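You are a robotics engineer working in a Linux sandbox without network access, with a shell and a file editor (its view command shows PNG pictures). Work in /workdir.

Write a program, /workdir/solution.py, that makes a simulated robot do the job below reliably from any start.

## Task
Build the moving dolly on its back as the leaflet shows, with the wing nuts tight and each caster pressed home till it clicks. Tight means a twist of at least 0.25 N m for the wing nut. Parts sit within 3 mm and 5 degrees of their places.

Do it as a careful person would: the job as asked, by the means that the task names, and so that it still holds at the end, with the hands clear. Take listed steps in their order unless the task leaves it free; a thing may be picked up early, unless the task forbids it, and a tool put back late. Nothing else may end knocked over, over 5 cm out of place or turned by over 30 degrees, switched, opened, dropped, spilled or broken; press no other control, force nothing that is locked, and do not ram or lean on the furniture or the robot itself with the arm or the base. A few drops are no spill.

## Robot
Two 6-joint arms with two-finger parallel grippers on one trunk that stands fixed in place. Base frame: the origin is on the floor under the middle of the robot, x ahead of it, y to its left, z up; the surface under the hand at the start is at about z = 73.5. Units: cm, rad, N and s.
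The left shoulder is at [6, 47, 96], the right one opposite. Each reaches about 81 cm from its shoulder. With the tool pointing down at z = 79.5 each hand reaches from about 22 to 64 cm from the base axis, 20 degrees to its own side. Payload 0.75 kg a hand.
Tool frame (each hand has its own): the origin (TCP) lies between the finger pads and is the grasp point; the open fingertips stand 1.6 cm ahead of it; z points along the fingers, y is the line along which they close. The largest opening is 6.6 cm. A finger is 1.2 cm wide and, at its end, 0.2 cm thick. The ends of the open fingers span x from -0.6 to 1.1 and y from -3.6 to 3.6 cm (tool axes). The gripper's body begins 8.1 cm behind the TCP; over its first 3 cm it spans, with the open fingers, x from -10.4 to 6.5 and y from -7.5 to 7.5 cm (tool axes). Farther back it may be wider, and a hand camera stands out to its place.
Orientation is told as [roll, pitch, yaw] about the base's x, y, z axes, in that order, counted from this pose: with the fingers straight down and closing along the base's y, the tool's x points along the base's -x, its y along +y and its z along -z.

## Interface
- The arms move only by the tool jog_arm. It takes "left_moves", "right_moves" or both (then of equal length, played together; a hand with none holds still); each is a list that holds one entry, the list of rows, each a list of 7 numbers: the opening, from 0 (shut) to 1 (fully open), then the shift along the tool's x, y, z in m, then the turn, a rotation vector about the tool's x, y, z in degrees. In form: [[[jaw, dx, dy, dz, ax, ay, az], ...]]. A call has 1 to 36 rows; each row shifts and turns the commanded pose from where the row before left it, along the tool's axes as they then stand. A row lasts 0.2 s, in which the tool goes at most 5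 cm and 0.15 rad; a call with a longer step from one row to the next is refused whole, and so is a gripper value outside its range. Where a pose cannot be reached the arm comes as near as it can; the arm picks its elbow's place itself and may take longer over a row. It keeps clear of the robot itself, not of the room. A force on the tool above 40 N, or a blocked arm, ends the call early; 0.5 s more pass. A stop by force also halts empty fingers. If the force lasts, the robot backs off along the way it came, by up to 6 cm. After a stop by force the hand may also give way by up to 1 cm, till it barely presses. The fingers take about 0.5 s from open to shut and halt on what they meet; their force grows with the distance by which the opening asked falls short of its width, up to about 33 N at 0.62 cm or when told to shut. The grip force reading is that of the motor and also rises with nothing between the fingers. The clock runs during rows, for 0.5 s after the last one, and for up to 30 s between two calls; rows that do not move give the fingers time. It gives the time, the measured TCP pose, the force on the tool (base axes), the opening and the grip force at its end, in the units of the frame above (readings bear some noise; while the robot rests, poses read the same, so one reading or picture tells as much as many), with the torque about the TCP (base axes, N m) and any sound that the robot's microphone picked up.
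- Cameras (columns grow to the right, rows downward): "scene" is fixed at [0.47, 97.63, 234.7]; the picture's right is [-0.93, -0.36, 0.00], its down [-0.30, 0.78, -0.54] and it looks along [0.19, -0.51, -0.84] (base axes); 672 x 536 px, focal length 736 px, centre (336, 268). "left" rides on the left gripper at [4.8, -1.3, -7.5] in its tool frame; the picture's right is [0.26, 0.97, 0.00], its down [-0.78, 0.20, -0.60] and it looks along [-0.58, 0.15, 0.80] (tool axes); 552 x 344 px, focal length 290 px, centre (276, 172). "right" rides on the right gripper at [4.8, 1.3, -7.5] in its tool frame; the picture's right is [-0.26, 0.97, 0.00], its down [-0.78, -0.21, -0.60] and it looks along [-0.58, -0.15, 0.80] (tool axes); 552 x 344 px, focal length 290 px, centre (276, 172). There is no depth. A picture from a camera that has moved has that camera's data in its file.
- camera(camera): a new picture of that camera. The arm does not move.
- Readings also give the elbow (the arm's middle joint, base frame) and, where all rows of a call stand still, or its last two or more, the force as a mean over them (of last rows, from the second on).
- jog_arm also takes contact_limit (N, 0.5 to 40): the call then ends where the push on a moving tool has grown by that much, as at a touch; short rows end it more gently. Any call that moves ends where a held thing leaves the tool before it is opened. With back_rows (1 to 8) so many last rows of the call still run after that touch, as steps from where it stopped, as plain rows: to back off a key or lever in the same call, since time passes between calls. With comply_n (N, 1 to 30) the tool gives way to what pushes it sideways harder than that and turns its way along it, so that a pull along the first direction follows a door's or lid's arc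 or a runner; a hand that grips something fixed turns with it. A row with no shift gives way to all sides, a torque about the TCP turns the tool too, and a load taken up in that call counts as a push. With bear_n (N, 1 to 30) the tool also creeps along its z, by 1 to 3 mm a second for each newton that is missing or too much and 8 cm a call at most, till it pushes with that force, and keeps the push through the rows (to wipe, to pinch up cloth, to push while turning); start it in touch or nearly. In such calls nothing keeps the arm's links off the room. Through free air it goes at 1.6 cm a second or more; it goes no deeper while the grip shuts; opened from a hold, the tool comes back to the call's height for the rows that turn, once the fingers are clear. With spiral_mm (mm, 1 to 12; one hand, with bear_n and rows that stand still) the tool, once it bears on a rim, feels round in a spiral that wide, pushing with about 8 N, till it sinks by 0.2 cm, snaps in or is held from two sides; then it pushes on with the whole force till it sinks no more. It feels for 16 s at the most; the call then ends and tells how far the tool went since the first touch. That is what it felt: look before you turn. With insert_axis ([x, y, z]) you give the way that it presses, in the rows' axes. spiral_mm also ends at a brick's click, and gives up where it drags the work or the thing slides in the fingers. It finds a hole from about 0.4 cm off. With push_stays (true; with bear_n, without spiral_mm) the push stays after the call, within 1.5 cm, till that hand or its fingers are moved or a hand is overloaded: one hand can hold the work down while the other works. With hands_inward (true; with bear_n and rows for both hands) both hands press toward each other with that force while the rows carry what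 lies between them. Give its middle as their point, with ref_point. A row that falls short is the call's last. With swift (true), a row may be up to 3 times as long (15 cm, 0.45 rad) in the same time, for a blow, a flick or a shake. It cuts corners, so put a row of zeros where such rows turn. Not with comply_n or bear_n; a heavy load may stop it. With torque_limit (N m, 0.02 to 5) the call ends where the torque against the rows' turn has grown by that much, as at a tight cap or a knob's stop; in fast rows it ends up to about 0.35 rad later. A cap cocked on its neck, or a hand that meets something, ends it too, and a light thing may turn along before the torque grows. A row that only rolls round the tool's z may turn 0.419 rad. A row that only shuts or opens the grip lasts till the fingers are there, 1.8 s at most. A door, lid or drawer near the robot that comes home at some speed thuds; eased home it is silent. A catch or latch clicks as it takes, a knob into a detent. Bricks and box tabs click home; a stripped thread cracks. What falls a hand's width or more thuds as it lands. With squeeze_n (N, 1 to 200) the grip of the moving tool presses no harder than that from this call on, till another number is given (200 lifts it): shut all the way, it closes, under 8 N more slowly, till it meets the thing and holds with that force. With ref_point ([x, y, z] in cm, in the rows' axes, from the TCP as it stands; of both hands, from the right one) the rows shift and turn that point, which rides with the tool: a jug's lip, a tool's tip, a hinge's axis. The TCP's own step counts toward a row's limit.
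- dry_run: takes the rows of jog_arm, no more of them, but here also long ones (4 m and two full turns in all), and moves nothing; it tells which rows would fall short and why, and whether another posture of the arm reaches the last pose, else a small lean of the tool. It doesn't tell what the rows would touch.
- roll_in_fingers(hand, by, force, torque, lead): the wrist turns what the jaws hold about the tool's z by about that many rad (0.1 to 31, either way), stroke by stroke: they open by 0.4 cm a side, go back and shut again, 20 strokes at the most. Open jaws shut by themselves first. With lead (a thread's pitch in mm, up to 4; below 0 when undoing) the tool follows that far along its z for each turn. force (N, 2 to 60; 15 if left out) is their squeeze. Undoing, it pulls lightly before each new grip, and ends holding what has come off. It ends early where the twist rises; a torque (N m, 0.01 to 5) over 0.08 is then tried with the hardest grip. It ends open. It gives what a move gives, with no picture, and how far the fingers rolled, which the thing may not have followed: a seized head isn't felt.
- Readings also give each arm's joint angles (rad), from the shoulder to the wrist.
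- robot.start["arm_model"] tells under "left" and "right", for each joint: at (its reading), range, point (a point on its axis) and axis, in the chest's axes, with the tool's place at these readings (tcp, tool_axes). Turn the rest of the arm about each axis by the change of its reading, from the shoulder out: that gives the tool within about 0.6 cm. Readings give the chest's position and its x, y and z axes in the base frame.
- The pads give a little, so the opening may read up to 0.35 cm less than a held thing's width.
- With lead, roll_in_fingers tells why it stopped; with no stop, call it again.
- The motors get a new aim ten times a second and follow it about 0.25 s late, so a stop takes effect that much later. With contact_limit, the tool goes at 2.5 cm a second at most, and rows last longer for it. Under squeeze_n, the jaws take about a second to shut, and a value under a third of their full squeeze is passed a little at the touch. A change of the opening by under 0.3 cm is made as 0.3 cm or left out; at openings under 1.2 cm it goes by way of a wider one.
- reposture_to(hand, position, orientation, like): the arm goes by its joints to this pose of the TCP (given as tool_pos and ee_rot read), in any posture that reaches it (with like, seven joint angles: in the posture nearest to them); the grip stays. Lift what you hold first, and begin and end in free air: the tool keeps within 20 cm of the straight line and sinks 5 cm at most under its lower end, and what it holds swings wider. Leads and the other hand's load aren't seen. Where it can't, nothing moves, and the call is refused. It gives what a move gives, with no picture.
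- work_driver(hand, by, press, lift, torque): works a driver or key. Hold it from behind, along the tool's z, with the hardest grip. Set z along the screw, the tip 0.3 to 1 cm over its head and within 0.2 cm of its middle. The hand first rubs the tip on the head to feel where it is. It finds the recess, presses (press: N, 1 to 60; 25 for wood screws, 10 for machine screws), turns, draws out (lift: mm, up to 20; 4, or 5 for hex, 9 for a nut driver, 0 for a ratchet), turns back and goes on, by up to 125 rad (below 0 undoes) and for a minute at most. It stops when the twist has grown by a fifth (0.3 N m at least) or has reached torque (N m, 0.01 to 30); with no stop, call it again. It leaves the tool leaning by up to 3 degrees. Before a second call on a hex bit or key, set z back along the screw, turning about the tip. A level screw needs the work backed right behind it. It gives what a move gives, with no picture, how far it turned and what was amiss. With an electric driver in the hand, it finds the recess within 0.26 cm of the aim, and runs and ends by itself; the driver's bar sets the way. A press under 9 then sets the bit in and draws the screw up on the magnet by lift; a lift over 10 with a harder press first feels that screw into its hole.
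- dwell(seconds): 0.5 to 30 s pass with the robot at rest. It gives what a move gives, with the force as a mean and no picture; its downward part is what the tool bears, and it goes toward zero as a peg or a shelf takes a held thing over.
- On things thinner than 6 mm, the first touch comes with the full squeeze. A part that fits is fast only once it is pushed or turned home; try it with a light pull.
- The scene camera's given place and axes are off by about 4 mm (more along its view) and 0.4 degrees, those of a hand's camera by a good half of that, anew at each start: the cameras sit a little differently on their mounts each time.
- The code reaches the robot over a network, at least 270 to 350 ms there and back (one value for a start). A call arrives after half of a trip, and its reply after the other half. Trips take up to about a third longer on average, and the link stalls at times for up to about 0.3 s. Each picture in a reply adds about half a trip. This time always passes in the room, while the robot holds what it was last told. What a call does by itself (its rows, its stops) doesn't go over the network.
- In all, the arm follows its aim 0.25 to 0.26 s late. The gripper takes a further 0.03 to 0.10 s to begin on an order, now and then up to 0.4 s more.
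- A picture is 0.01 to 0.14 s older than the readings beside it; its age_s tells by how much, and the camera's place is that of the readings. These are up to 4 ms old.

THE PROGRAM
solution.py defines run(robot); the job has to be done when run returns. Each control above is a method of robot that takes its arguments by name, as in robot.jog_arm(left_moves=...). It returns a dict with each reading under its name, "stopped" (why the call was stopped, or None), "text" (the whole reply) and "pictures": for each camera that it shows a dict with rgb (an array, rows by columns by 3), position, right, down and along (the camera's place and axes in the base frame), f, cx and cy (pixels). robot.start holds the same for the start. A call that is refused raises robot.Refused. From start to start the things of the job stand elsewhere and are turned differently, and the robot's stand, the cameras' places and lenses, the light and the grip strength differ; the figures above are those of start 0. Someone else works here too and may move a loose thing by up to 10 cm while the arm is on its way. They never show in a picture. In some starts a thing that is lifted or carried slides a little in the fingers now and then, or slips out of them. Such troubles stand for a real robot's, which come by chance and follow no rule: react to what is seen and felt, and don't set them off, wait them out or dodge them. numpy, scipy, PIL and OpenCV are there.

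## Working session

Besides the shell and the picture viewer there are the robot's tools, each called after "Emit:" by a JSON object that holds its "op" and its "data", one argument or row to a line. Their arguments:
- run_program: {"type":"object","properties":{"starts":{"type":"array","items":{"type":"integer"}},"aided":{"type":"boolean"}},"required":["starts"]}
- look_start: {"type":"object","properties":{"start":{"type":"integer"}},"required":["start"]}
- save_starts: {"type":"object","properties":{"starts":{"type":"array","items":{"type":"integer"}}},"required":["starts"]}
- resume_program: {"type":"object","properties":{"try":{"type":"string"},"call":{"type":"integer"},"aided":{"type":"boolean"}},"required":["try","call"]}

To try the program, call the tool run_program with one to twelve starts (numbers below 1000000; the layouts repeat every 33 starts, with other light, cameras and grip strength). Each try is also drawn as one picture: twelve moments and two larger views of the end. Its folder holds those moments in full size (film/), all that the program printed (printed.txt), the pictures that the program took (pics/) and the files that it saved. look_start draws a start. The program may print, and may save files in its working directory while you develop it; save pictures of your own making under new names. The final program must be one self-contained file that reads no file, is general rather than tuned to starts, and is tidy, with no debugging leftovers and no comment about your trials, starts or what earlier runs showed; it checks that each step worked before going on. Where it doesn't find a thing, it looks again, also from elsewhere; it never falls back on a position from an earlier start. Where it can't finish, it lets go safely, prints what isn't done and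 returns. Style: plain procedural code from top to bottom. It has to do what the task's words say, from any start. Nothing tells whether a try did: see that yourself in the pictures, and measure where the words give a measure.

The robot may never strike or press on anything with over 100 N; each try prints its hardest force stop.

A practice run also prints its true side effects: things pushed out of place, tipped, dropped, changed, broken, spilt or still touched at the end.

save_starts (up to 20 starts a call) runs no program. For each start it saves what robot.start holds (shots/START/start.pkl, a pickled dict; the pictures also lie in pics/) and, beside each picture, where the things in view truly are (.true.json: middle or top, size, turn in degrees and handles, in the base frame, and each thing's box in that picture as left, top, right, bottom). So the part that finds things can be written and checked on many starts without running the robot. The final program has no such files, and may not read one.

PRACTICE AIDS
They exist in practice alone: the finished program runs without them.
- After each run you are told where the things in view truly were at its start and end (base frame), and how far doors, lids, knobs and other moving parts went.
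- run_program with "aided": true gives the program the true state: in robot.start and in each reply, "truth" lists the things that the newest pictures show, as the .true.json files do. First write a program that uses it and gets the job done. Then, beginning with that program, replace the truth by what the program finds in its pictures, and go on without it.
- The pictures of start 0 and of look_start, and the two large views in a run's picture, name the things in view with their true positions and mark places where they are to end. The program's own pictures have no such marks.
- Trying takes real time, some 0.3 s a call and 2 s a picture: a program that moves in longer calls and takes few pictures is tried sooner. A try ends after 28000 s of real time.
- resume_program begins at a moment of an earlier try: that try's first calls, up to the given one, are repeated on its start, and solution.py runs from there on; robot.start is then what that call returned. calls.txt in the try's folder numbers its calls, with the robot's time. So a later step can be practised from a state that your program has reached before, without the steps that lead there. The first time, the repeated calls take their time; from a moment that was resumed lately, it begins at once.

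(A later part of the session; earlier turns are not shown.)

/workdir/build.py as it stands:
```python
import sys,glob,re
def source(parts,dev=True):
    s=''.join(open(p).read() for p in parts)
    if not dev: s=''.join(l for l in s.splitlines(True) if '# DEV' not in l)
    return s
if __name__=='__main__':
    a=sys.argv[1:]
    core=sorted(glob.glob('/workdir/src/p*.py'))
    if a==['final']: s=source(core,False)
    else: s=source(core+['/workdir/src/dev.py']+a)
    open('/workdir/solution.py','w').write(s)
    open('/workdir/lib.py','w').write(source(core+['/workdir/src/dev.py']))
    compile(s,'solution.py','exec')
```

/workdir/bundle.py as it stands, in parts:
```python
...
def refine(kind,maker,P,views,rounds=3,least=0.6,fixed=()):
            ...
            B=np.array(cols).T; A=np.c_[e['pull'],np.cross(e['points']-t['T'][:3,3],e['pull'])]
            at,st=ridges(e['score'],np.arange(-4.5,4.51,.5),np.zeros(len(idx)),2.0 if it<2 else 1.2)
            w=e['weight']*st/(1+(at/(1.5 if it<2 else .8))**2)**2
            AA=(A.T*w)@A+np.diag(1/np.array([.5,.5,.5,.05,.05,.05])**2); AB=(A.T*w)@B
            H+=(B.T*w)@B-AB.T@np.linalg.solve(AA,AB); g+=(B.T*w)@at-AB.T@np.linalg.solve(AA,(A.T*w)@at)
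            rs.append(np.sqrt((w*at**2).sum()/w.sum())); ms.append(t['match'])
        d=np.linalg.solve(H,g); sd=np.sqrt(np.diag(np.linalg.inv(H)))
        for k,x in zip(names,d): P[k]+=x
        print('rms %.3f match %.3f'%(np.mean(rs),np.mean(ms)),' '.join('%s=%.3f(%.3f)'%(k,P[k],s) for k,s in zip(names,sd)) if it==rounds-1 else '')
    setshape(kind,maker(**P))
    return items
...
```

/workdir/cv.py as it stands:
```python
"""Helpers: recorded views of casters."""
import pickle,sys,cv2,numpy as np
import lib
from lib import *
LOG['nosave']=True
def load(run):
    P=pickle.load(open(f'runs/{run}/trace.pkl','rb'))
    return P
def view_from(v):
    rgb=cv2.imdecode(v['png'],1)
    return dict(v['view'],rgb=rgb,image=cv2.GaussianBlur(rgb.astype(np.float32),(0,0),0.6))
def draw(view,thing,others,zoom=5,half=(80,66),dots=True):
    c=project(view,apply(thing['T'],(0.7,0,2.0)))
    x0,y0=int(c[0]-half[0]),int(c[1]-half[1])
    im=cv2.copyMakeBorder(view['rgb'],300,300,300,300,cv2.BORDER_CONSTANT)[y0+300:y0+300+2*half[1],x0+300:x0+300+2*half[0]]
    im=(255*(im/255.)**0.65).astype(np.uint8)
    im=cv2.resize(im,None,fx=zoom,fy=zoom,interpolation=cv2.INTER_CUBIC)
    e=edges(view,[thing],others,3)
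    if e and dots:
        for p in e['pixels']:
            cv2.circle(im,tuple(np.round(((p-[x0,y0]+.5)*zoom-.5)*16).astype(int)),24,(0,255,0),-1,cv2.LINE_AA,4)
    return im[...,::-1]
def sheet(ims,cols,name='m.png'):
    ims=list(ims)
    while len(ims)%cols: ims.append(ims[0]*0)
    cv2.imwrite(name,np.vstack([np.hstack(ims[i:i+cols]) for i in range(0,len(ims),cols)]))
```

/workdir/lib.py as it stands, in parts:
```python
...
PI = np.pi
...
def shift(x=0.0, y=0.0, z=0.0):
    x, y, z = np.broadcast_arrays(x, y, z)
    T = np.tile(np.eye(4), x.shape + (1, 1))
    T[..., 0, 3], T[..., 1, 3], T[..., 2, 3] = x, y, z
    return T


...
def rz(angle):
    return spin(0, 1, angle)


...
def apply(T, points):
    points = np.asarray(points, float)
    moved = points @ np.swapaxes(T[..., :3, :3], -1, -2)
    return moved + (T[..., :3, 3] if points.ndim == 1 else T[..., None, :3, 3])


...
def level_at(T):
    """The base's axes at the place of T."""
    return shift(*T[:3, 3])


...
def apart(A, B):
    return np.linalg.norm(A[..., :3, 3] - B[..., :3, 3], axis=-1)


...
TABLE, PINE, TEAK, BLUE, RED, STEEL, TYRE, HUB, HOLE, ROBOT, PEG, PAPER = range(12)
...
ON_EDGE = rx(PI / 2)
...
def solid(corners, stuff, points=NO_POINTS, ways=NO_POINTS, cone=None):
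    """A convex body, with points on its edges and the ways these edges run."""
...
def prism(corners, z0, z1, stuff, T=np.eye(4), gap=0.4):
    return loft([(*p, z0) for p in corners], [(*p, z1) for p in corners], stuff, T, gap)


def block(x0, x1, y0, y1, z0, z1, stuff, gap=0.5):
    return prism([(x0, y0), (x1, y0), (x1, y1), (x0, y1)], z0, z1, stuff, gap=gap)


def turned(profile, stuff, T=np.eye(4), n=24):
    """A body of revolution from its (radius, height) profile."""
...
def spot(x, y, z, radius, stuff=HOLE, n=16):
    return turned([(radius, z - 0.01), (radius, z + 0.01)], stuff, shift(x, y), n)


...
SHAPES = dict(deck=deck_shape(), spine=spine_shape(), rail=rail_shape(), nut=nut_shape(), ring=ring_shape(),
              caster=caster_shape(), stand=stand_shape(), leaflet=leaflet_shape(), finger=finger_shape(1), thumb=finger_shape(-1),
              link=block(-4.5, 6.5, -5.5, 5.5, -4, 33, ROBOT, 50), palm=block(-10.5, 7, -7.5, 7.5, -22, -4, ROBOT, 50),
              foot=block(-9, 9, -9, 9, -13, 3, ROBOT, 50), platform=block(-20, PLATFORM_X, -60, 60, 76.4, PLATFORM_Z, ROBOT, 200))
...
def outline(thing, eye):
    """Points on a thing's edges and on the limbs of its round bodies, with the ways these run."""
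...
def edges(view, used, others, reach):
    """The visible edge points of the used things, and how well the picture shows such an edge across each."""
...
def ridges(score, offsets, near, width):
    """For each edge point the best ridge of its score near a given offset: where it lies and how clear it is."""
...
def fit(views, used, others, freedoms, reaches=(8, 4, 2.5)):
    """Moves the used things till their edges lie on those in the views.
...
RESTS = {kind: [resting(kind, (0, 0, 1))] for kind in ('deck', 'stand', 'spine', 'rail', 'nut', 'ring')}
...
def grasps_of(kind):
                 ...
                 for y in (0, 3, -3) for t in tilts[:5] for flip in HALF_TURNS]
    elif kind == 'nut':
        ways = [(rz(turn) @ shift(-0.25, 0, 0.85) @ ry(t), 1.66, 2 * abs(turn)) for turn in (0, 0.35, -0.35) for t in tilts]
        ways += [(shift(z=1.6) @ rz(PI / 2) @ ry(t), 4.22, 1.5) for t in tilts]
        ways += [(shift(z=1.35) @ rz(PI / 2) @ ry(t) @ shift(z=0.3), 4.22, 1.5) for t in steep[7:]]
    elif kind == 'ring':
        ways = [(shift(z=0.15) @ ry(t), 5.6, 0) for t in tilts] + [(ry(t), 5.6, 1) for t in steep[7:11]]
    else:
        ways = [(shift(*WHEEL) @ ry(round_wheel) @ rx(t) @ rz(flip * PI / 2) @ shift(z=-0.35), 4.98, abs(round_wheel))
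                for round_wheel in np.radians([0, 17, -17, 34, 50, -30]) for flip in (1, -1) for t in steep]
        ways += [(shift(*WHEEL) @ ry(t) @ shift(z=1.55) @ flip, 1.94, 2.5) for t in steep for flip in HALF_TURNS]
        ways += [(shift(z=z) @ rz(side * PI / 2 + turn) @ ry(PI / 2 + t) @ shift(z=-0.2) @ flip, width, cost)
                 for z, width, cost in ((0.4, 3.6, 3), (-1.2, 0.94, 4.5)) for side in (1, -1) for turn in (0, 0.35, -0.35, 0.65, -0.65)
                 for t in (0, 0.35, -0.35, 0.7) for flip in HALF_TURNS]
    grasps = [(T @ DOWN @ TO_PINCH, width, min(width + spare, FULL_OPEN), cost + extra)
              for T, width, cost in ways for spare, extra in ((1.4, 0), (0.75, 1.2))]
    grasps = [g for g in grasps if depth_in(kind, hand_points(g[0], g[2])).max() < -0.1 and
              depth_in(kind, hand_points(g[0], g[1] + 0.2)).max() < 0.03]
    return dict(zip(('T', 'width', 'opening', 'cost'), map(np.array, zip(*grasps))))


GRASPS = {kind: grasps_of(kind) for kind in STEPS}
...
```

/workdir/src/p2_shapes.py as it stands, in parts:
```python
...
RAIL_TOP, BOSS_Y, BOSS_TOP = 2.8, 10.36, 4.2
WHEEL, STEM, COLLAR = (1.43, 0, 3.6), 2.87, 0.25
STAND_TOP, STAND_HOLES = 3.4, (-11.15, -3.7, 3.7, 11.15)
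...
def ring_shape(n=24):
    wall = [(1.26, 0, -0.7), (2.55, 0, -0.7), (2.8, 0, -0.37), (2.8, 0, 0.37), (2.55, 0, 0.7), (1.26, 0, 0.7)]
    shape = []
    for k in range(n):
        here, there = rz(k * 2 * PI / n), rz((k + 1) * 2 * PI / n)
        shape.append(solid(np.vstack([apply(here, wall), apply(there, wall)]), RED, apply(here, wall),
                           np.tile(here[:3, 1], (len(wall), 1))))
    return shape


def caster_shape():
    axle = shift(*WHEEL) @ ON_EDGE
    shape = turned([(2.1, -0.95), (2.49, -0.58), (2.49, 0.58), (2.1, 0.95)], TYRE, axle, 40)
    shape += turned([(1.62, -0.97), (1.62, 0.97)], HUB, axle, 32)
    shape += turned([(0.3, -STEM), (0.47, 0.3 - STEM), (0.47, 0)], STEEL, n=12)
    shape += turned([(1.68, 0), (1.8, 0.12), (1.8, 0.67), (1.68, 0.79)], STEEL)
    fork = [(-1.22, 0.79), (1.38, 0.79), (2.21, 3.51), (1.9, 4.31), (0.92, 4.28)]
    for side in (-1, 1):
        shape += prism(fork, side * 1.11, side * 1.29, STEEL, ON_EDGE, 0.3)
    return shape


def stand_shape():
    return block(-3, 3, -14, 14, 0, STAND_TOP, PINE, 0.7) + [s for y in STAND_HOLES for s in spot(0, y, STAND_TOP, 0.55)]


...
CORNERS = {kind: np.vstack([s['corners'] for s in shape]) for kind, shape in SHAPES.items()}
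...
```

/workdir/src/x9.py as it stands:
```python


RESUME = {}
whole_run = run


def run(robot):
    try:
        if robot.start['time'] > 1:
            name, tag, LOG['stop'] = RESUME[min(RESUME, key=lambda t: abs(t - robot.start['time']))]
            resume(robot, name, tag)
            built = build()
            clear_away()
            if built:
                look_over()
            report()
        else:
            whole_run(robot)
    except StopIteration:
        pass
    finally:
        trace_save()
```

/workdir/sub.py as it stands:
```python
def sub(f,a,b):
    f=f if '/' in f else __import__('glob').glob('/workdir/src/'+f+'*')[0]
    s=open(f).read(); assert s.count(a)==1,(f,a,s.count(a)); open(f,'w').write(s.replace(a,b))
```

View /workdir/m.png

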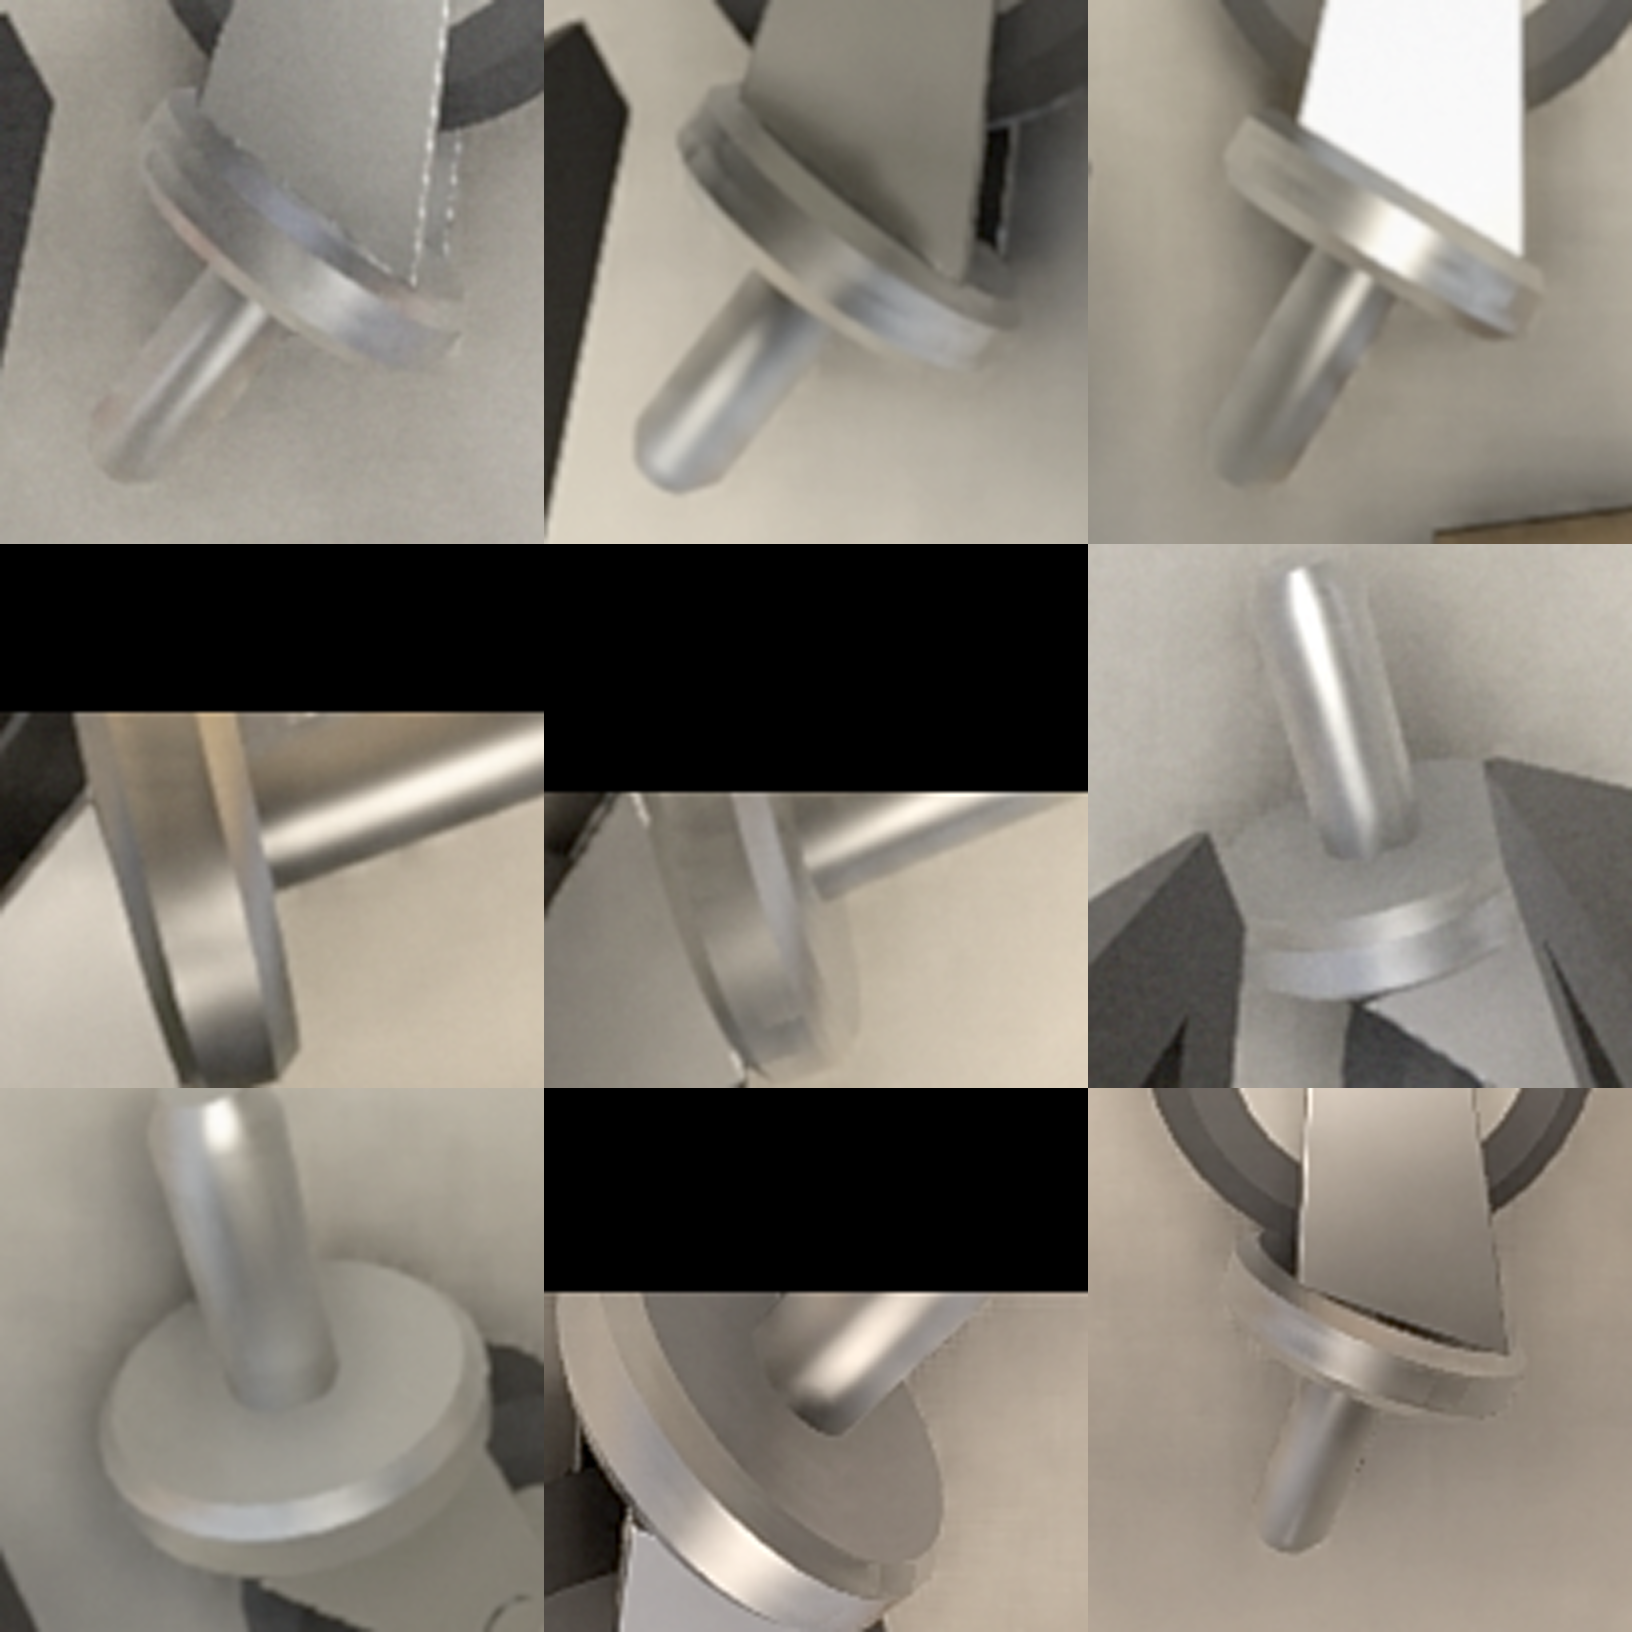

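```bash
cd /workdir && nproc && python3 - <<'EOF'
import json,glob
for f in sorted(glob.glob('shots/*/pics/*scene.true.json'))[:4]:
    J=json.load(open(f))
    for k,v in J.items():
        if isinstance(v,list):
            for t in v:
                if isinstance(t,dict) and 'stem' in t.get('name',''): print({k:v for k,v in t.items() if k not in('box',)})
EOF
ls runs; cat > t_cfit.py <<'EOF'
from cv import *
import multiprocessing as mp
P0=dict(wx=1.43,wz=3.6,tread=0.58,sider=2.1,side=0.95,hubr=1.62,hub=0.97,stemr=0.52,tipr=0.32,tipl=0.3,stem=2.87,R=1.8,r1=1.62,z1=0.18,z2=0.62,r3=1.62,z3=0.8,
  ax=-1.22,az=0.95,bx=1.38,bz=0.95,cx=2.21,cz=3.51,dx=1.9,dz=4.31,ex=0.92,ez=4.28,yi=1.11,yo=1.29)
NAMES_=list(P0)
def shape_of(p):
    g=type('G',(),dict(zip(NAMES_,p)))
    axle=shift(g.wx,0,g.wz)@ON_EDGE
    s=turned([(g.sider,-g.side),(2.5,-g.tread),(2.5,g.tread),(g.sider,g.side)],TYRE,axle,40)
    s+=turned([(g.hubr,-g.hub),(g.hubr,g.hub)],HUB,axle,32)
    s+=turned([(g.tipr,-g.stem),(g.stemr,g.tipl-g.stem),(g.stemr,0)],STEEL,n=20)
    s+=turned([(g.r1,0),(g.R,g.z1),(g.R,g.z2),(g.r3,g.z3)],STEEL,n=48)
    fork=[(g.ax,g.az),(g.bx,g.bz),(g.cx,g.cz),(g.dx,g.dz),(g.ex,g.ez)]
    for side in(-1,1): s+=prism(fork,side*g.yi,side*g.yo,STEEL,ON_EDGE,0.3)
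    return s
data=[]
for run in sys.argv[1:]:
    for v in load(run)['views']:
        if v['used'] and v['used'][0]['kind']=='caster' and v['tag'] in('refit','grip') and v['used'][0]['match']>0.72 and v['used'][0]['seen']>100:
            t=dict(v['used'][0]); 
            data.append([view_from(v),t,[o for o in v['things'] if o['kind']!='caster'],run,v['n']])
print(len(data),'views')
def work(k):
    view,t,others=data[k][:3]; t=dict(t)
    SHAPES['caster']=shapes[0]
    fit([view],[t],others,[([t],level_at(t['T']),[0.3]*3+[0.1]*3)],(5,3))
    e=edges(view,[t],others,3)
    eye=view['T'][:3,3]
    base=outline(t,eye)[0]; idx=cKDTree(base).query(e['points'])[1]
    cols=[]
    for s in shapes[1:]:
        SHAPES['caster']=s; o=outline(t,eye)[0]
        cols.append(((o[idx]-base[idx])*e['pull']).sum(1)/1e-5 if len(o)==len(base) else np.zeros(len(idx)))
    B=np.array(cols).T
    A=np.c_[e['pull'],np.cross(e['points']-t['T'][:3,3],e['pull'])]
    at,st=ridges(e['score'],np.arange(-3.5,3.51,0.5),np.zeros(len(A)),1.5)
    w=e['weight']**0.5*st/(1+(at/WID)**2)**2
    H=(A.T*w)@A+np.diag([1]*3+[10]*3); C=(A.T*w)@B
    Hs=(B.T*w)@B-C.T@np.linalg.solve(H,C); gs=(B.T*w)@at-C.T@np.linalg.solve(H,(A.T*w)@at)
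    return Hs,gs,t['T'],t['match']
p=np.array(list(P0.values()))
for it in range(10):
    WID=1.5 if it<4 else 1.0
    shapes=[shape_of(p)]+[shape_of(p+1e-5*np.eye(len(p))[j]) for j in range(len(p))]
    with mp.Pool(4) as pool: out=pool.map(work,range(len(data)))
    H=sum(o[0] for o in out); g=sum(o[1] for o in out)
    for d,o in zip(data,out): d[1]['T']=o[2]
    p=p+1.5*np.linalg.solve(H+np.eye(len(p))*300,g)
    print(it,'match %.3f'%np.mean([o[3] for o in out]),' '.join('%s=%.3f'%a for a in zip(NAMES_,p)),flush=True)
print('sd',' '.join('%s=%.3f'%a for a in zip(NAMES_,np.sqrt(np.diag(inv(H+np.eye(len(p))))))))
pickle.dump((dict(zip(NAMES_,p)),[(d[3],d[4],d[1]['T']) for d in data]),open('cfit.pkl','wb'))
EOF
OMP_NUM_THREADS=1 python3 t_cfit.py 029_start66 029_start85 029_start57
```

```text
2
{'name': 'stem caster', 'centre': [40.3, -34.2, 75.1], 'size': [5.8, 3.7, 8.9], 'yaw': 1.0, 'tilt': 94, 'foot_top_z': [72.5, 77.8]}
{'name': 'stem caster', 'centre': [38.8, -42.0, 78.6], 'size': [5.8, 3.7, 8.9], 'yaw': 90.0, 'tilt': 0, 'foot_top_z': [74.1, 83.0]}
{'name': 'stem caster', 'centre': [32.8, -55.9, 75.4], 'size': [5.8, 3.7, 8.9], 'yaw': 57.0, 'tilt': 102, 'foot_top_z': [72.1, 78.6]}
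{'name': 'stem caster', 'centre': [44.4, -29.8, 75.2], 'size': [5.8, 3.7, 8.9], 'yaw': 138.0, 'tilt': 98, 'foot_top_z': [72.7, 77.7]}
{'name': 'stem caster', 'centre': [29.2, -49.5, 75.1], 'size': [5.8, 3.7, 8.9], 'yaw': -101.0, 'tilt': 94, 'foot_top_z': [72.5, 77.8]}
{'name': 'stem caster', 'centre': [29.8, -42.8, 75.2], 'size': [5.8, 3.7, 8.9], 'yaw': 119.0, 'tilt': 98, 'foot_top_z': [72.7, 77.7]}
{'name': 'stem caster', 'centre': [53.3, -50.2, 75.1], 'size': [5.8, 3.7, 8.9], 'yaw': -48.0, 'tilt': 94, 'foot_top_z': [72.5, 77.8]}
{'name': 'stem caster', 'centre': [68.9, -34.8, 75.1], 'size': [5.8, 3.7, 8.9], 'yaw': -97.0, 'tilt': 94, 'foot_top_z': [72.5, 77.8]}
{'name': 'stem caster', 'centre': [28.2, -37.9, 78.5], 'size': [5.8, 3.7, 8.9], 'yaw': -57.0, 'tilt': 5, 'foot_top_z': [73.8, 83.2]}
{'name': 'stem caster', 'centre': [37.0, -27.0, 75.1], 'size': [5.8, 3.7, 8.9], 'yaw': 95.0, 'tilt': 94, 'foot_top_z': [72.5, 77.8]}
{'name': 'stem caster', 'centre': [27.8, -46.6, 75.1], 'size': [5.8, 3.7, 8.9], 'yaw': -83.0, 'tilt': 94, 'foot_top_z': [72.5, 77.8]}
{'name': 'stem caster', 'centre': [53.6, -37.0, 78.6], 'size': [5.8, 3.7, 8.9], 'yaw': 90.0, 'tilt': 0, 'foot_top_z': [74.1, 83.0]}
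{'name': 'stem caster', 'centre': [38.3, -30.5, 75.2], 'size': [5.8, 3.7, 8.9], 'yaw': 11.0, 'tilt': 98, 'foot_top_z': [72.7, 77.7]}
{'name': 'stem caster', 'centre': [38.2, -48.0, 75.1], 'size': [5.8, 3.7, 8.9], 'yaw': 56.0, 'tilt': 94, 'foot_top_z': [72.5, 77.8]}
{'name': 'stem caster', 'centre': [37.3, -21.1, 75.1], 'size': [5.8, 3.7, 8.9], 'yaw': -91.0, 'tilt': 94, 'foot_top_z': [72.5, 77.8]}
{'name': 'stem caster', 'centre': [69.2, -35.8, 75.1], 'size': [5.8, 3.7, 8.9], 'yaw': -31.0, 'tilt': 94, 'foot_top_z': [72.5, 77.8]}
003_start0
004_start2
004_start5
005_start2
005_start22
006_start17
006_start24
007_start22
008_start22
009_start12
009_start22
010_start12
010_start22
011_start0
011_start12
012_start12
013_start14
013_start3
014_start3
015_start12
016_start12
016_start3
017_start3
018_start0
018_start10
018_start19
018_start7
019_start12
019_start15
019_start17
019_start20
019_start24
019_start25
019_start28
019_start3
019_start32
019_start6
020_start12
020_start3
021_start3
022_start12
023_start0
023_start15
023_start17
023_start19
024_start0
025_start19
026_start17
027_start33
027_start40
027_start52
027_start65
028_start33
029_start57
029_start66
029_start73
029_start85
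126 views
0 match 0.770 wx=1.451 wz=3.629 tread=0.603 sider=2.108 side=0.952 hubr=1.621 hub=0.987 stemr=0.533 tipr=0.328 tipl=0.297 stem=2.906 R=1.841 r1=1.642 z1=0.191 z2=0.610 r3=1.658 z3=0.812 ax=-1.204 az=0.955 bx=1.392 bz=0.940 cx=2.246 cz=3.524 dx=1.945 dz=4.330 ex=0.950 ez=4.316 yi=1.116 yo=1.303
1 match 0.808 wx=1.442 wz=3.646 tread=0.604 sider=2.107 side=0.953 hubr=1.621 hub=0.991 stemr=0.534 tipr=0.337 tipl=0.289 stem=2.890 R=1.876 r1=1.664 z1=0.190 z2=0.616 r3=1.680 z3=0.827 ax=-1.216 az=0.947 bx=1.370 bz=0.911 cx=2.237 cz=3.536 dx=1.941 dz=4.339 ex=0.940 ez=4.332 yi=1.117 yo=1.307
2 match 0.839 wx=1.420 wz=3.660 tread=0.604 sider=2.107 side=0.954 hubr=1.622 hub=0.993 stemr=0.534 tipr=0.341 tipl=0.285 stem=2.877 R=1.900 r1=1.678 z1=0.163 z2=0.640 r3=1.694 z3=0.844 ax=-1.255 az=0.917 bx=1.332 bz=0.860 cx=2.215 cz=3.550 dx=1.917 dz=4.353 ex=0.915 ez=4.345 yi=1.117 yo=1.307
3 match 0.871 wx=1.415 wz=3.676 tread=0.603 sider=2.107 side=0.953 hubr=1.622 hub=0.993 stemr=0.534 tipr=0.340 tipl=0.285 stem=2.879 R=1.904 r1=1.678 z1=0.143 z2=0.657 r3=1.697 z3=0.860 ax=-1.291 az=0.878 bx=1.324 bz=0.861 cx=2.212 cz=3.562 dx=1.912 dz=4.369 ex=0.910 ez=4.359 yi=1.114 yo=1.302
4 match 0.875 wx=1.415 wz=3.696 tread=0.602 sider=2.108 side=0.952 hubr=1.621 hub=0.995 stemr=0.536 tipr=0.341 tipl=0.286 stem=2.857 R=1.905 r1=1.622 z1=0.167 z2=0.677 r3=1.698 z3=0.881 ax=-1.297 az=0.889 bx=1.324 bz=0.885 cx=2.212 cz=3.583 dx=1.912 dz=4.388 ex=0.909 ez=4.380 yi=1.113 yo=1.301
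5 match 0.875 wx=1.415 wz=3.722 tread=0.602 sider=2.108 side=0.952 hubr=1.621 hub=0.996 stemr=0.536 tipr=0.340 tipl=0.288 stem=2.834 R=1.906 r1=1.549 z1=0.193 z2=0.703 r3=1.698 z3=0.907 ax=-1.298 az=0.914 bx=1.325 bz=0.910 cx=2.213 cz=3.610 dx=1.913 dz=4.413 ex=0.910 ez=4.406 yi=1.113 yo=1.301
6 match 0.877 wx=1.415 wz=3.732 tread=0.602 sider=2.108 side=0.952 hubr=1.621 hub=0.996 stemr=0.537 tipr=0.340 tipl=0.290 stem=2.825 R=1.906 r1=1.513 z1=0.203 z2=0.714 r3=1.698 z3=0.917 ax=-1.298 az=0.925 bx=1.325 bz=0.920 cx=2.214 cz=3.621 dx=1.913 dz=4.423 ex=0.910 ez=4.416 yi=1.113 yo=1.301
7 match 0.876 wx=1.415 wz=3.734 tread=0.602 sider=2.108 side=0.952 hubr=1.621 hub=0.996 stemr=0.538 tipr=0.340 tipl=0.290 stem=2.822 R=1.906 r1=1.499 z1=0.206 z2=0.716 r3=1.698 z3=0.919 ax=-1.298 az=0.927 bx=1.325 bz=0.923 cx=2.214 cz=3.624 dx=1.913 dz=4.425 ex=0.910 ez=4.419 yi=1.113 yo=1.301
8 match 0.876 wx=1.415 wz=3.736 tread=0.602 sider=2.108 side=0.952 hubr=1.621 hub=0.996 stemr=0.538 tipr=0.340 tipl=0.291 stem=2.821 R=1.906 r1=1.484 z1=0.207 z2=0.717 r3=1.698 z3=0.921 ax=-1.298 az=0.929 bx=1.325 bz=0.924 cx=2.214 cz=3.625 dx=1.913 dz=4.427 ex=0.910 ez=4.420 yi=1.113 yo=1.301
9 match 0.876 wx=1.416 wz=3.736 tread=0.602 sider=2.108 side=0.952 hubr=1.621 hub=0.996 stemr=0.538 tipr=0.339 tipl=0.292 stem=2.821 R=1.906 r1=1.475 z1=0.207 z2=0.717 r3=1.698 z3=0.921 ax=-1.297 az=0.929 bx=1.325 bz=0.924 cx=2.214 cz=3.625 dx=1.914 dz=4.427 ex=0.911 ez=4.421 yi=1.113 yo=1.301
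sd wx=0.004 wz=0.007 tread=0.002 sider=0.001 side=0.001 hubr=0.001 hub=0.002 stemr=0.003 tipr=0.011 tipl=0.014 stem=0.012 R=0.002 r1=0.028 z1=0.006 z2=0.006 r3=0.002 z3=0.007 ax=0.005 az=0.008 bx=0.005 bz=0.008 cx=0.005 cz=0.012 dx=0.007 dz=0.010 ex=0.007 ez=0.009 yi=0.003 yo=0.002
```

```bash
cd /workdir && cat > t_sfit.py <<'EOF'
from cv import *
import multiprocessing as mp
kind=sys.argv[1]
def caster(g):
    axle=shift(g.wx,0,g.wz)@ON_EDGE
    s=turned([(2.105,-0.95),(2.5,-0.6),(2.5,0.6),(2.105,0.95)],TYRE,axle,40)
    s+=turned([(1.62,-1.0),(1.62,1.0)],HUB,axle,32)
    s+=turned([(g.tipr,-g.stem),(g.stemr,g.tipl-g.stem),(g.stemr,0)],STEEL,n=20)
    s+=turned([(1.7,0),(g.R,g.z1),(g.R,g.z2),(g.r3,g.z3)],STEEL,n=48)
    fork=[(g.ax,g.az),(g.bx,g.bz),(g.cx,g.cz),(g.dx,g.dz),(g.ex,g.ez)]
    for side in(-1,1): s+=prism(fork,side*g.yi,side*g.yo,STEEL,ON_EDGE,0.3)
    return s
def nut(g):
    s=turned([(g.fr,0),(g.fr,g.fz)],STEEL)+turned([(g.r0,g.fz),(g.r1,g.h)],STEEL,n=20)
    wing=np.array([(g.ax,g.az),(g.bx,g.bz),(2.12,g.cz),(g.dx,g.dz),(g.ex,g.ez),(g.fx,g.fzz)])
    for side in(-1,1): s+=prism(wing*[side,1],-g.t,g.t,STEEL,ON_EDGE,0.25)
    return s+spot(0,0,g.h,g.hole)+spot(0,0,0,g.hole)
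def ring(g,n=24):
    wall=[(g.ri,0,-g.h),(g.rc,0,-g.h),(2.8,0,-g.hc),(2.8,0,g.hc),(g.rc,0,g.h),(g.ri,0,g.h)]
    s=[]
    for k in range(n):
        here,there=rz(k*2*PI/n),rz((k+1)*2*PI/n)
        s.append(solid(np.vstack([apply(here,wall),apply(there,wall)]),RED,apply(here,wall),np.tile(here[:3,1],(len(wall),1))))
    return s
def rail(g):
    s=(block(-g.w,g.w,-g.ny,g.ny,g.nz,2.8,TEAK)+block(-g.w,g.w,g.ny,g.L,0,2.8,TEAK)+block(-g.w,g.w,-g.L,-g.ny,0,2.8,TEAK))
    for y in(-1,1):
        s+=spot(0,y*g.sy,2.8,g.sr)+spot(0,y*g.sy,0,g.sr)+spot(0,y*g.by,0,g.hr)
        s+=turned([(g.br,2.8),(g.br,g.bt-0.02)],TEAK,shift(0,y*g.by))
        s+=spot(0,y*g.by,g.bt-0.01,g.wr,STEEL,24)+spot(0,y*g.by,g.bt,g.hr)
    return s
P0=dict(caster=dict(wx=1.41,wz=3.7,stemr=0.535,tipr=0.34,tipl=0.29,stem=2.8,R=1.9,z1=0.2,z2=0.7,r3=1.7,z3=0.9,ax=-1.3,az=0.9,bx=1.32,bz=0.9,cx=2.21,cz=3.6,dx=1.91,dz=4.4,ex=0.91,ez=4.4,yi=1.11,yo=1.3),
 nut=dict(fr=1.22,fz=0.19,r0=0.86,r1=0.77,h=1.2,ax=0.75,az=0.1,bx=2.09,bz=1.19,cz=2.17,dx=1.72,dz=2.52,ex=1.21,ez=2.31,fx=0.69,fzz=1.2,t=0.17,hole=0.43),
 ring=dict(ri=1.26,h=0.7,rc=2.55,hc=0.37),
 rail=dict(w=2.29,ny=1.6,nz=1.66,L=12.52,sy=4.2,sr=0.46,by=10.36,hr=0.53,br=1.11,bt=4.2,wr=1.12))[kind]
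NAMES_=list(P0)
def shape_of(p): return globals()[kind](type('G',(),dict(zip(NAMES_,p))))
data=[]
for run in sys.argv[2:]:
    for v in load(run)['views']:
        if v['used'] and v['used'][0]['kind']==kind and v['tag'] in('refit','grip','inspect','nut') and v['used'][0]['match']>0.7 and v['used'][0]['seen']>40:
            t=dict(v['used'][0])
            data.append([view_from(v),t,[o for o in v['things'] if o['name'] is not t['name'] and not(o['kind']==kind and apart(o['T'],t['T'])<2)],run,v['n']])
data=data[::len(data)//130+1]
print(len(data),'views')
def work(k):
    view,t,others=data[k][:3]; t=dict(t)
    SHAPES[kind]=shapes[0]
    fit([view],[t],others,[([t],level_at(t['T']),[0.3]*3+[0.1]*3)],(4,3))
    e=edges(view,[t],others,3)
    eye=view['T'][:3,3]
    base=outline(t,eye)[0]; idx=cKDTree(base).query(e['points'])[1]
    cols=[]
    for s in shapes[1:]:
        SHAPES[kind]=s; o=outline(t,eye)[0]
        cols.append(((o[idx]-base[idx])*e['pull']).sum(1)/1e-6 if len(o)==len(base) else np.zeros(len(idx)))
    B=np.array(cols).T
    A=np.c_[e['pull'],np.cross(e['points']-t['T'][:3,3],e['pull'])]
    at,st=ridges(e['score'],np.arange(-3.5,3.51,0.5),np.zeros(len(A)),1.5)
    w=e['weight']**0.5*st/(1+(at/WID)**2)**2
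    H=(A.T*w)@A+np.diag([1]*3+[10]*3); C=(A.T*w)@B
    Hs=(B.T*w)@B-C.T@np.linalg.solve(H,C); gs=(B.T*w)@at-C.T@np.linalg.solve(H,(A.T*w)@at)
    return Hs,gs,t['T'],t['match']
p=np.array(list(P0.values()))+1e-3*np.random.default_rng(0).normal(size=len(P0))
for it in range(9):
    WID=1.5 if it<4 else 1.0
    shapes=[shape_of(p)]+[shape_of(p+1e-6*np.eye(len(p))[j]) for j in range(len(p))]
    with mp.Pool(2) as pool: out=pool.map(work,range(len(data)))
    H=sum(o[0] for o in out); g=sum(o[1] for o in out)
    for d,o in zip(data,out): d[1]['T']=o[2]
    p=p+1.5*np.linalg.solve(H+np.eye(len(p))*300,g)
    if it in(0,4,8): print(it,'match %.3f'%np.mean([o[3] for o in out]),' '.join('%s=%.3f'%a for a in zip(NAMES_,p)),flush=True)
print('sd',' '.join('%s=%.3f'%a for a in zip(NAMES_,np.sqrt(np.diag(inv(H+np.eye(len(p))))))))
EOF
export OMP_NUM_THREADS=1; for k in caster nut ring rail; do echo $k; python3 t_sfit.py $k 029_start66 029_start85 029_start57 029_start73 027_start40 027_start52; done; python3 - <<'EOF'
import json,glob
seen={}
for f in sorted(glob.glob('shots/*/pics/*scene.true.json')):
    J=json.load(open(f))
    for k,v in J.items():
        if isinstance(v,list):
            for t in v:
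                if isinstance(t,dict) and 'size' in t: seen.setdefault(t['name'],set()).add(tuple(t['size']))
print(seen)
EOF
```

```text
caster
81 views
0 match 0.866 wx=1.418 wz=3.722 stemr=0.535 tipr=0.350 tipl=0.284 stem=2.831 R=1.907 z1=0.189 z2=0.703 r3=1.699 z3=0.907 ax=-1.297 az=0.908 bx=1.331 bz=0.907 cx=2.217 cz=3.612 dx=1.916 dz=4.413 ex=0.913 ez=4.401 yi=1.112 yo=1.301
4 match 0.881 wx=1.415 wz=3.726 stemr=0.538 tipr=0.344 tipl=0.284 stem=2.826 R=1.907 z1=0.197 z2=0.709 r3=1.699 z3=0.910 ax=-1.298 az=0.915 bx=1.326 bz=0.912 cx=2.211 cz=3.615 dx=1.911 dz=4.412 ex=0.908 ez=4.404 yi=1.109 yo=1.299
8 match 0.881 wx=1.415 wz=3.726 stemr=0.539 tipr=0.343 tipl=0.286 stem=2.826 R=1.907 z1=0.198 z2=0.710 r3=1.699 z3=0.911 ax=-1.298 az=0.916 bx=1.326 bz=0.912 cx=2.211 cz=3.615 dx=1.911 dz=4.412 ex=0.908 ez=4.404 yi=1.109 yo=1.299
sd wx=0.005 wz=0.005 stemr=0.003 tipr=0.013 tipl=0.017 stem=0.013 R=0.002 z1=0.004 z2=0.004 r3=0.003 z3=0.004 ax=0.006 az=0.008 bx=0.007 bz=0.008 cx=0.007 cz=0.014 dx=0.008 dz=0.010 ex=0.008 ez=0.010 yi=0.003 yo=0.002
nut
113 views
0 match 0.829 fr=1.228 fz=0.121 r0=0.859 r1=0.771 h=1.148 ax=0.800 az=0.025 bx=2.110 bz=1.178 cz=2.137 dx=1.720 dz=2.490 ex=1.210 ez=2.269 fx=0.705 fzz=1.138 t=0.174 hole=0.427
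4 match 0.835 fr=1.240 fz=0.010 r0=0.861 r1=0.771 h=1.077 ax=0.838 az=-0.090 bx=2.116 bz=1.128 cz=2.088 dx=1.720 dz=2.441 ex=1.213 ez=2.214 fx=0.708 fzz=1.055 t=0.182 hole=0.428
8 match 0.816 fr=1.236 fz=0.036 r0=0.859 r1=0.770 h=1.082 ax=0.849 az=-0.094 bx=2.112 bz=1.121 cz=2.087 dx=1.722 dz=2.432 ex=1.214 ez=2.206 fx=0.708 fzz=1.060 t=0.182 hole=0.428
sd fr=0.004 fz=0.026 r0=0.004 r1=0.002 h=0.026 ax=0.013 az=0.035 bx=0.009 bz=0.034 cz=0.029 dx=0.006 dz=0.030 ex=0.004 ez=0.030 fx=0.004 fzz=0.027 t=0.001 hole=0.001
ring
76 views
0 match 0.889 ri=1.253 h=0.696 rc=2.545 hc=0.326
4 match 0.889 ri=1.249 h=0.700 rc=2.543 hc=0.304
8 match 0.885 ri=1.250 h=0.702 rc=2.543 hc=0.305
sd ri=0.002 h=0.004 rc=0.003 hc=0.008
rail
114 views
0 match 0.954 w=2.289 ny=1.600 nz=1.661 L=12.533 sy=4.195 sr=0.467 by=10.349 hr=0.535 br=1.104 bt=4.215 wr=1.122
4 match 0.955 w=2.289 ny=1.600 nz=1.661 L=12.535 sy=4.196 sr=0.466 by=10.356 hr=0.537 br=1.105 bt=4.207 wr=1.121
8 match 0.954 w=2.289 ny=1.600 nz=1.661 L=12.540 sy=4.197 sr=0.466 by=10.360 hr=0.539 br=1.105 bt=4.206 wr=1.120
sd w=0.019 ny=1.000 nz=1.000 L=0.102 sy=0.034 sr=0.004 by=0.084 hr=0.005 br=0.009 bt=0.012 wr=0.009
{'dolly deck': {(38.0, 25.0, 5.3)}, 'dolly spine': {(37.6, 3.0, 1.6)}, 'dolly rail': {(4.6, 25.0, 4.4)}, 'bumper ring': {(5.6, 5.3, 1.4)}, 'stem caster': {(5.8, 3.7, 8.9)}, 'wing nut': {(4.2, 2.4, 2.5)}, 'caster stand': {(6.0, 28.0, 3.4)}}
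```

```bash
cd /workdir && cat > e2.py <<'EOF'
from sub import sub
sub('p2',"WHEEL, STEM, COLLAR = (1.43, 0, 3.6), 2.87, 0.25","WHEEL, STEM, COLLAR = (1.41, 0, 3.72), 2.82, 0.14")
s=open('src/p2_shapes.py').read()
a=s.index("    shape = turned([(2.1, -0.95)"); b=s.index("def stand_shape")
s=s[:a]+'''    shape = turned([(2.1, -0.95), (2.5, -0.6), (2.5, 0.6), (2.1, 0.95)], TYRE, axle, 40)
    shape += turned([(1.62, -1), (1.62, 1)], HUB, axle, 32)
    shape += turned([(0.34, -STEM), (0.535, 0.29 - STEM), (0.535, 0)], STEEL, n=16)
    shape += turned([(1.7, 0), (1.905, 0.2), (1.905, 0.71), (1.7, 0.91)], STEEL, n=48)
    fork = [(-1.3, 0.91), (1.32, 0.91), (2.21, 3.61), (1.91, 4.41), (0.91, 4.41)]
    for side in (-1, 1):
        shape += prism(fork, side * 1.11, side * 1.3, STEEL, ON_EDGE, 0.3)
    return shape


'''+s[b:]
s=s.replace("[(1.26, 0, -0.7), (2.55, 0, -0.7), (2.8, 0, -0.37), (2.8, 0, 0.37), (2.55, 0, 0.7), (1.26, 0, 0.7)]","[(1.25, 0, -0.7), (2.54, 0, -0.7), (2.8, 0, -0.31), (2.8, 0, 0.31), (2.54, 0, 0.7), (1.25, 0, 0.7)]")
open('src/p2_shapes.py','w').write(s)
sub('p7',"((0.4, 3.6, 3), (-1.2, 0.94, 4.5))","((0.45, 3.8, 3), (-1.2, 1.07, 4.5))")
sub('p7',"shift(z=-0.35), 4.98,","shift(z=-0.35), 5.0,")
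EOF
python3 e2.py && python3 build.py src/x9.py && cat > t_rest.py <<'EOF'
from cv import *
print({k:len(v['T']) for k,v in GRASPS.items()}, [r[2] for r in RESTS['caster']])
H=ConvexHull(CORNERS['caster'])
eq=H.equations[np.unique(H.equations.round(3),axis=0,return_index=True)[1]]
print(-eq[(eq[:,1]<-0.95)][:,:4].round(3))
for run in ['029_start66','029_start85','029_start57']:
    for v in load(run)['views']:
        if v['used'] and v['used'][0]['kind']=='caster' and v['tag']=='refit':
            t=v['used'][0]; view=view_from(v); o=[x for x in v['things'] if x['name'] is not t['name']]
            t=dict(t,T=t['T']@shift(z=-0.12))
            fit([view],[t],o,[([t],level_at(t['T']),[0.3]*3+[0.1]*3)],(8,4,3,2.5))
            print(run,v['n'],t['T'][2,:].round(3).tolist(),'%.2f -> %.2f/%.0f'%(v['used'][0]['match'],t['match'],t['seen']))
EOF
python3 t_rest.py
```

```text
{'spine': 216, 'rail': 158, 'nut': 73, 'ring': 26, 'caster': 610} [array([-0.18,  0.98, -0.08,  1.97]), array([-0.18, -0.98, -0.08,  1.97]), array([0., 0., 1., 0.])]
[[ 0.2   0.98 -0.    1.9 ]
 [ 0.19  0.96 -0.21  2.01]
 [ 0.18  0.96 -0.21  2.01]
 [ 0.17  0.96 -0.21  2.01]
 [ 0.14  0.96 -0.23  2.14]
 [ 0.1   0.96 -0.25  2.25]
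 [ 0.07  1.   -0.    1.9 ]
 [ 0.06  0.98 -0.18  2.  ]
 [ 0.06  0.97 -0.25  2.31]
 [ 0.02  0.97 -0.25  2.33]
 [ 0.    0.99 -0.16  2.  ]
 [ 0.    0.97 -0.24  2.32]
 [-0.02  0.97 -0.25  2.39]
 [-0.06  0.97 -0.25  2.48]
 [-0.07  1.    0.    1.9 ]
 [-0.07  0.99 -0.13  1.98]
 [-0.1   0.96 -0.25  2.54]
 [-0.14  0.96 -0.23  2.54]
 [-0.18  0.96 -0.21  2.5 ]
 [-0.19  0.98 -0.07  1.95]
 [-0.2   0.98  0.    1.9 ]
 [-0.2   0.98 -0.07  1.94]
 [-0.2   0.96 -0.17  2.4 ]
 [-0.22  0.97 -0.14  2.27]
 [-0.23  0.97 -0.09  2.08]
 [-0.23  0.97 -0.1   2.12]
 [-0.25  0.97 -0.06  2.01]
 [-0.26  0.97 -0.03  1.93]
 [-0.26  0.96 -0.02  1.92]
 [-0.28  0.96 -0.    1.9 ]
 [-0.31  0.95  0.02  1.9 ]]
029_start66 152 [0.0, 0.988, -0.156, 75.434] 0.86 -> 0.97/137
029_start66 153 [0.002, 0.988, -0.155, 75.438] 0.85 -> 0.96/141
029_start66 156 [-0.18, 0.981, -0.071, 75.398] 0.86 -> 0.96/128
029_start66 240 [-0.03, -0.007, 1.0, 76.893] 0.89 -> 0.90/40
029_start66 241 [-0.029, 0.0, 1.0, 76.915] 0.90 -> 0.89/42
029_start66 259 [-0.004, 0.988, -0.154, 75.469] 0.82 -> 0.84/131
029_start66 261 [0.002, 0.988, -0.153, 75.442] 0.77 -> 0.81/133
029_start66 262 [0.002, 0.988, -0.153, 75.465] 0.81 -> 0.79/120
029_start66 273 [-0.19, 0.98, -0.064, 75.369] 0.82 -> 0.93/132
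029_start66 274 [-0.19, 0.98, -0.063, 75.412] 0.85 -> 0.93/130
029_start66 277 [0.002, 0.99, -0.141, 75.554] 0.88 -> 0.95/126
029_start66 279 [0.009, 0.989, -0.149, 75.645] 0.84 -> 0.91/132
029_start66 280 [0.011, 0.988, -0.151, 75.652] 0.73 -> 0.84/131
029_start66 283 [-0.001, 0.989, -0.151, 75.42] 0.85 -> 0.92/130
029_start66 285 [-0.117, -0.988, -0.103, 75.356] 0.70 -> 0.76/149
029_start66 287 [-0.113, -0.988, -0.106, 75.367] 0.72 -> 0.67/147
029_start66 288 [-0.111, -0.988, -0.108, 75.375] 0.68 -> 0.70/142
029_start66 299 [-0.114, -0.988, -0.102, 77.316] 0.73 -> 0.63/165
029_start66 302 [-0.003, 0.987, -0.162, 77.392] 0.75 -> 0.78/130
029_start66 303 [-0.001, 0.987, -0.163, 77.435] 0.79 -> 0.77/121
029_start66 314 [-0.187, 0.98, -0.071, 75.435] 0.87 -> 0.94/137
029_start66 315 [-0.186, 0.98, -0.069, 75.421] 0.86 -> 0.96/134
029_start66 318 [0.006, 0.989, -0.147, 75.389] 0.84 -> 0.87/134
029_start66 320 [0.004, 0.989, -0.148, 75.385] 0.81 -> 0.91/130
029_start66 321 [0.004, 0.989, -0.15, 75.416] 0.84 -> 0.90/129
029_start85 252 [0.048, 0.002, 0.999, 76.8] 0.94 -> 0.92/144
029_start85 253 [0.038, 0.001, 0.999, 76.813] 0.87 -> 0.88/128
029_start85 278 [-0.189, 0.979, -0.077, 75.499] 0.79 -> 0.83/142
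029_start85 279 [-0.187, 0.98, -0.075, 75.504] 0.81 -> 0.84/141
029_start85 292 [-0.19, 0.979, -0.07, 75.458] 0.76 -> 0.92/142
029_start85 293 [-0.188, 0.98, -0.07, 75.483] 0.78 -> 0.91/139
029_start85 296 [-0.186, 0.98, -0.074, 75.501] 0.87 -> 0.94/141
029_start85 298 [-0.184, 0.98, -0.073, 75.441] 0.82 -> 0.85/148
029_start85 299 [-0.186, 0.98, -0.072, 75.472] 0.82 -> 0.86/147
029_start85 302 [-0.2, 0.978, -0.066, 77.277] 0.80 -> 0.73/208
029_start85 304 [-0.192, 0.978, -0.076, 77.283] 0.82 -> 0.92/149
029_start85 305 [-0.191, 0.979, -0.076, 77.258] 0.81 -> 0.91/145
029_start85 316 [-0.185, 0.979, -0.08, 75.443] 0.78 -> 0.84/171
029_start85 317 [-0.173, 0.982, -0.081, 75.438] 0.78 -> 0.87/98
029_start85 320 [-0.18, 0.981, -0.072, 75.406] 0.80 -> 0.91/112
029_start85 322 [-0.19, 0.979, -0.072, 75.464] 0.74 -> 0.79/127
029_start85 323 [-0.191, 0.979, -0.071, 75.468] 0.75 -> 0.79/122
029_start57 276 [-0.189, 0.98, -0.068, 75.511] 0.86 -> 0.90/136
029_start57 277 [-0.188, 0.98, -0.066, 75.545] 0.82 -> 0.88/135
029_start57 294 [-0.195, 0.979, -0.066, 75.532] 0.90 -> 0.95/119
029_start57 296 [-0.191, 0.979, -0.065, 75.533] 0.92 -> 0.96/130
029_start57 297 [-0.193, 0.979, -0.065, 75.552] 0.90 -> 0.94/135
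029_start57 317 [0.011, 0.986, -0.167, 75.656] 0.65 -> 0.71/154
029_start57 318 [0.006, 0.986, -0.164, 75.633] 0.68 -> 0.66/146
029_start57 331 [-0.194, 0.978, -0.074, 75.666] 0.86 -> 0.87/132
029_start57 332 [-0.196, 0.978, -0.073, 75.688] 0.86 -> 0.90/133
029_start57 335 [-0.029, 0.989, -0.145, 77.195] 0.76 -> 0.72/186
029_start57 337 [0.001, 0.988, -0.157, 77.28] 0.79 -> 0.85/143
029_start57 338 [0.002, 0.987, -0.158, 77.307] 0.80 -> 0.84/141
029_start57 349 [-0.185, 0.98, -0.069, 75.747] 0.76 -> 0.90/155
029_start57 350 [-0.18, 0.981, -0.071, 75.769] 0.75 -> 0.92/136
029_start57 353 [-0.006, 0.989, -0.145, 75.757] 0.79 -> 0.87/149
029_start57 354 [-0.006, 0.99, -0.144, 75.748] 0.77 -> 0.85/145
029_start57 357 [0.002, 0.987, -0.159, 75.704] 0.81 -> 0.90/130
029_start57 359 [-0.001, 0.987, -0.161, 75.734] 0.73 -> 0.77/131
029_start57 361 [0.0, 0.987, -0.158, 75.71] 0.77 -> 0.85/131
029_start57 362 [0.001, 0.987, -0.158, 75.703] 0.81 -> 0.88/129
```

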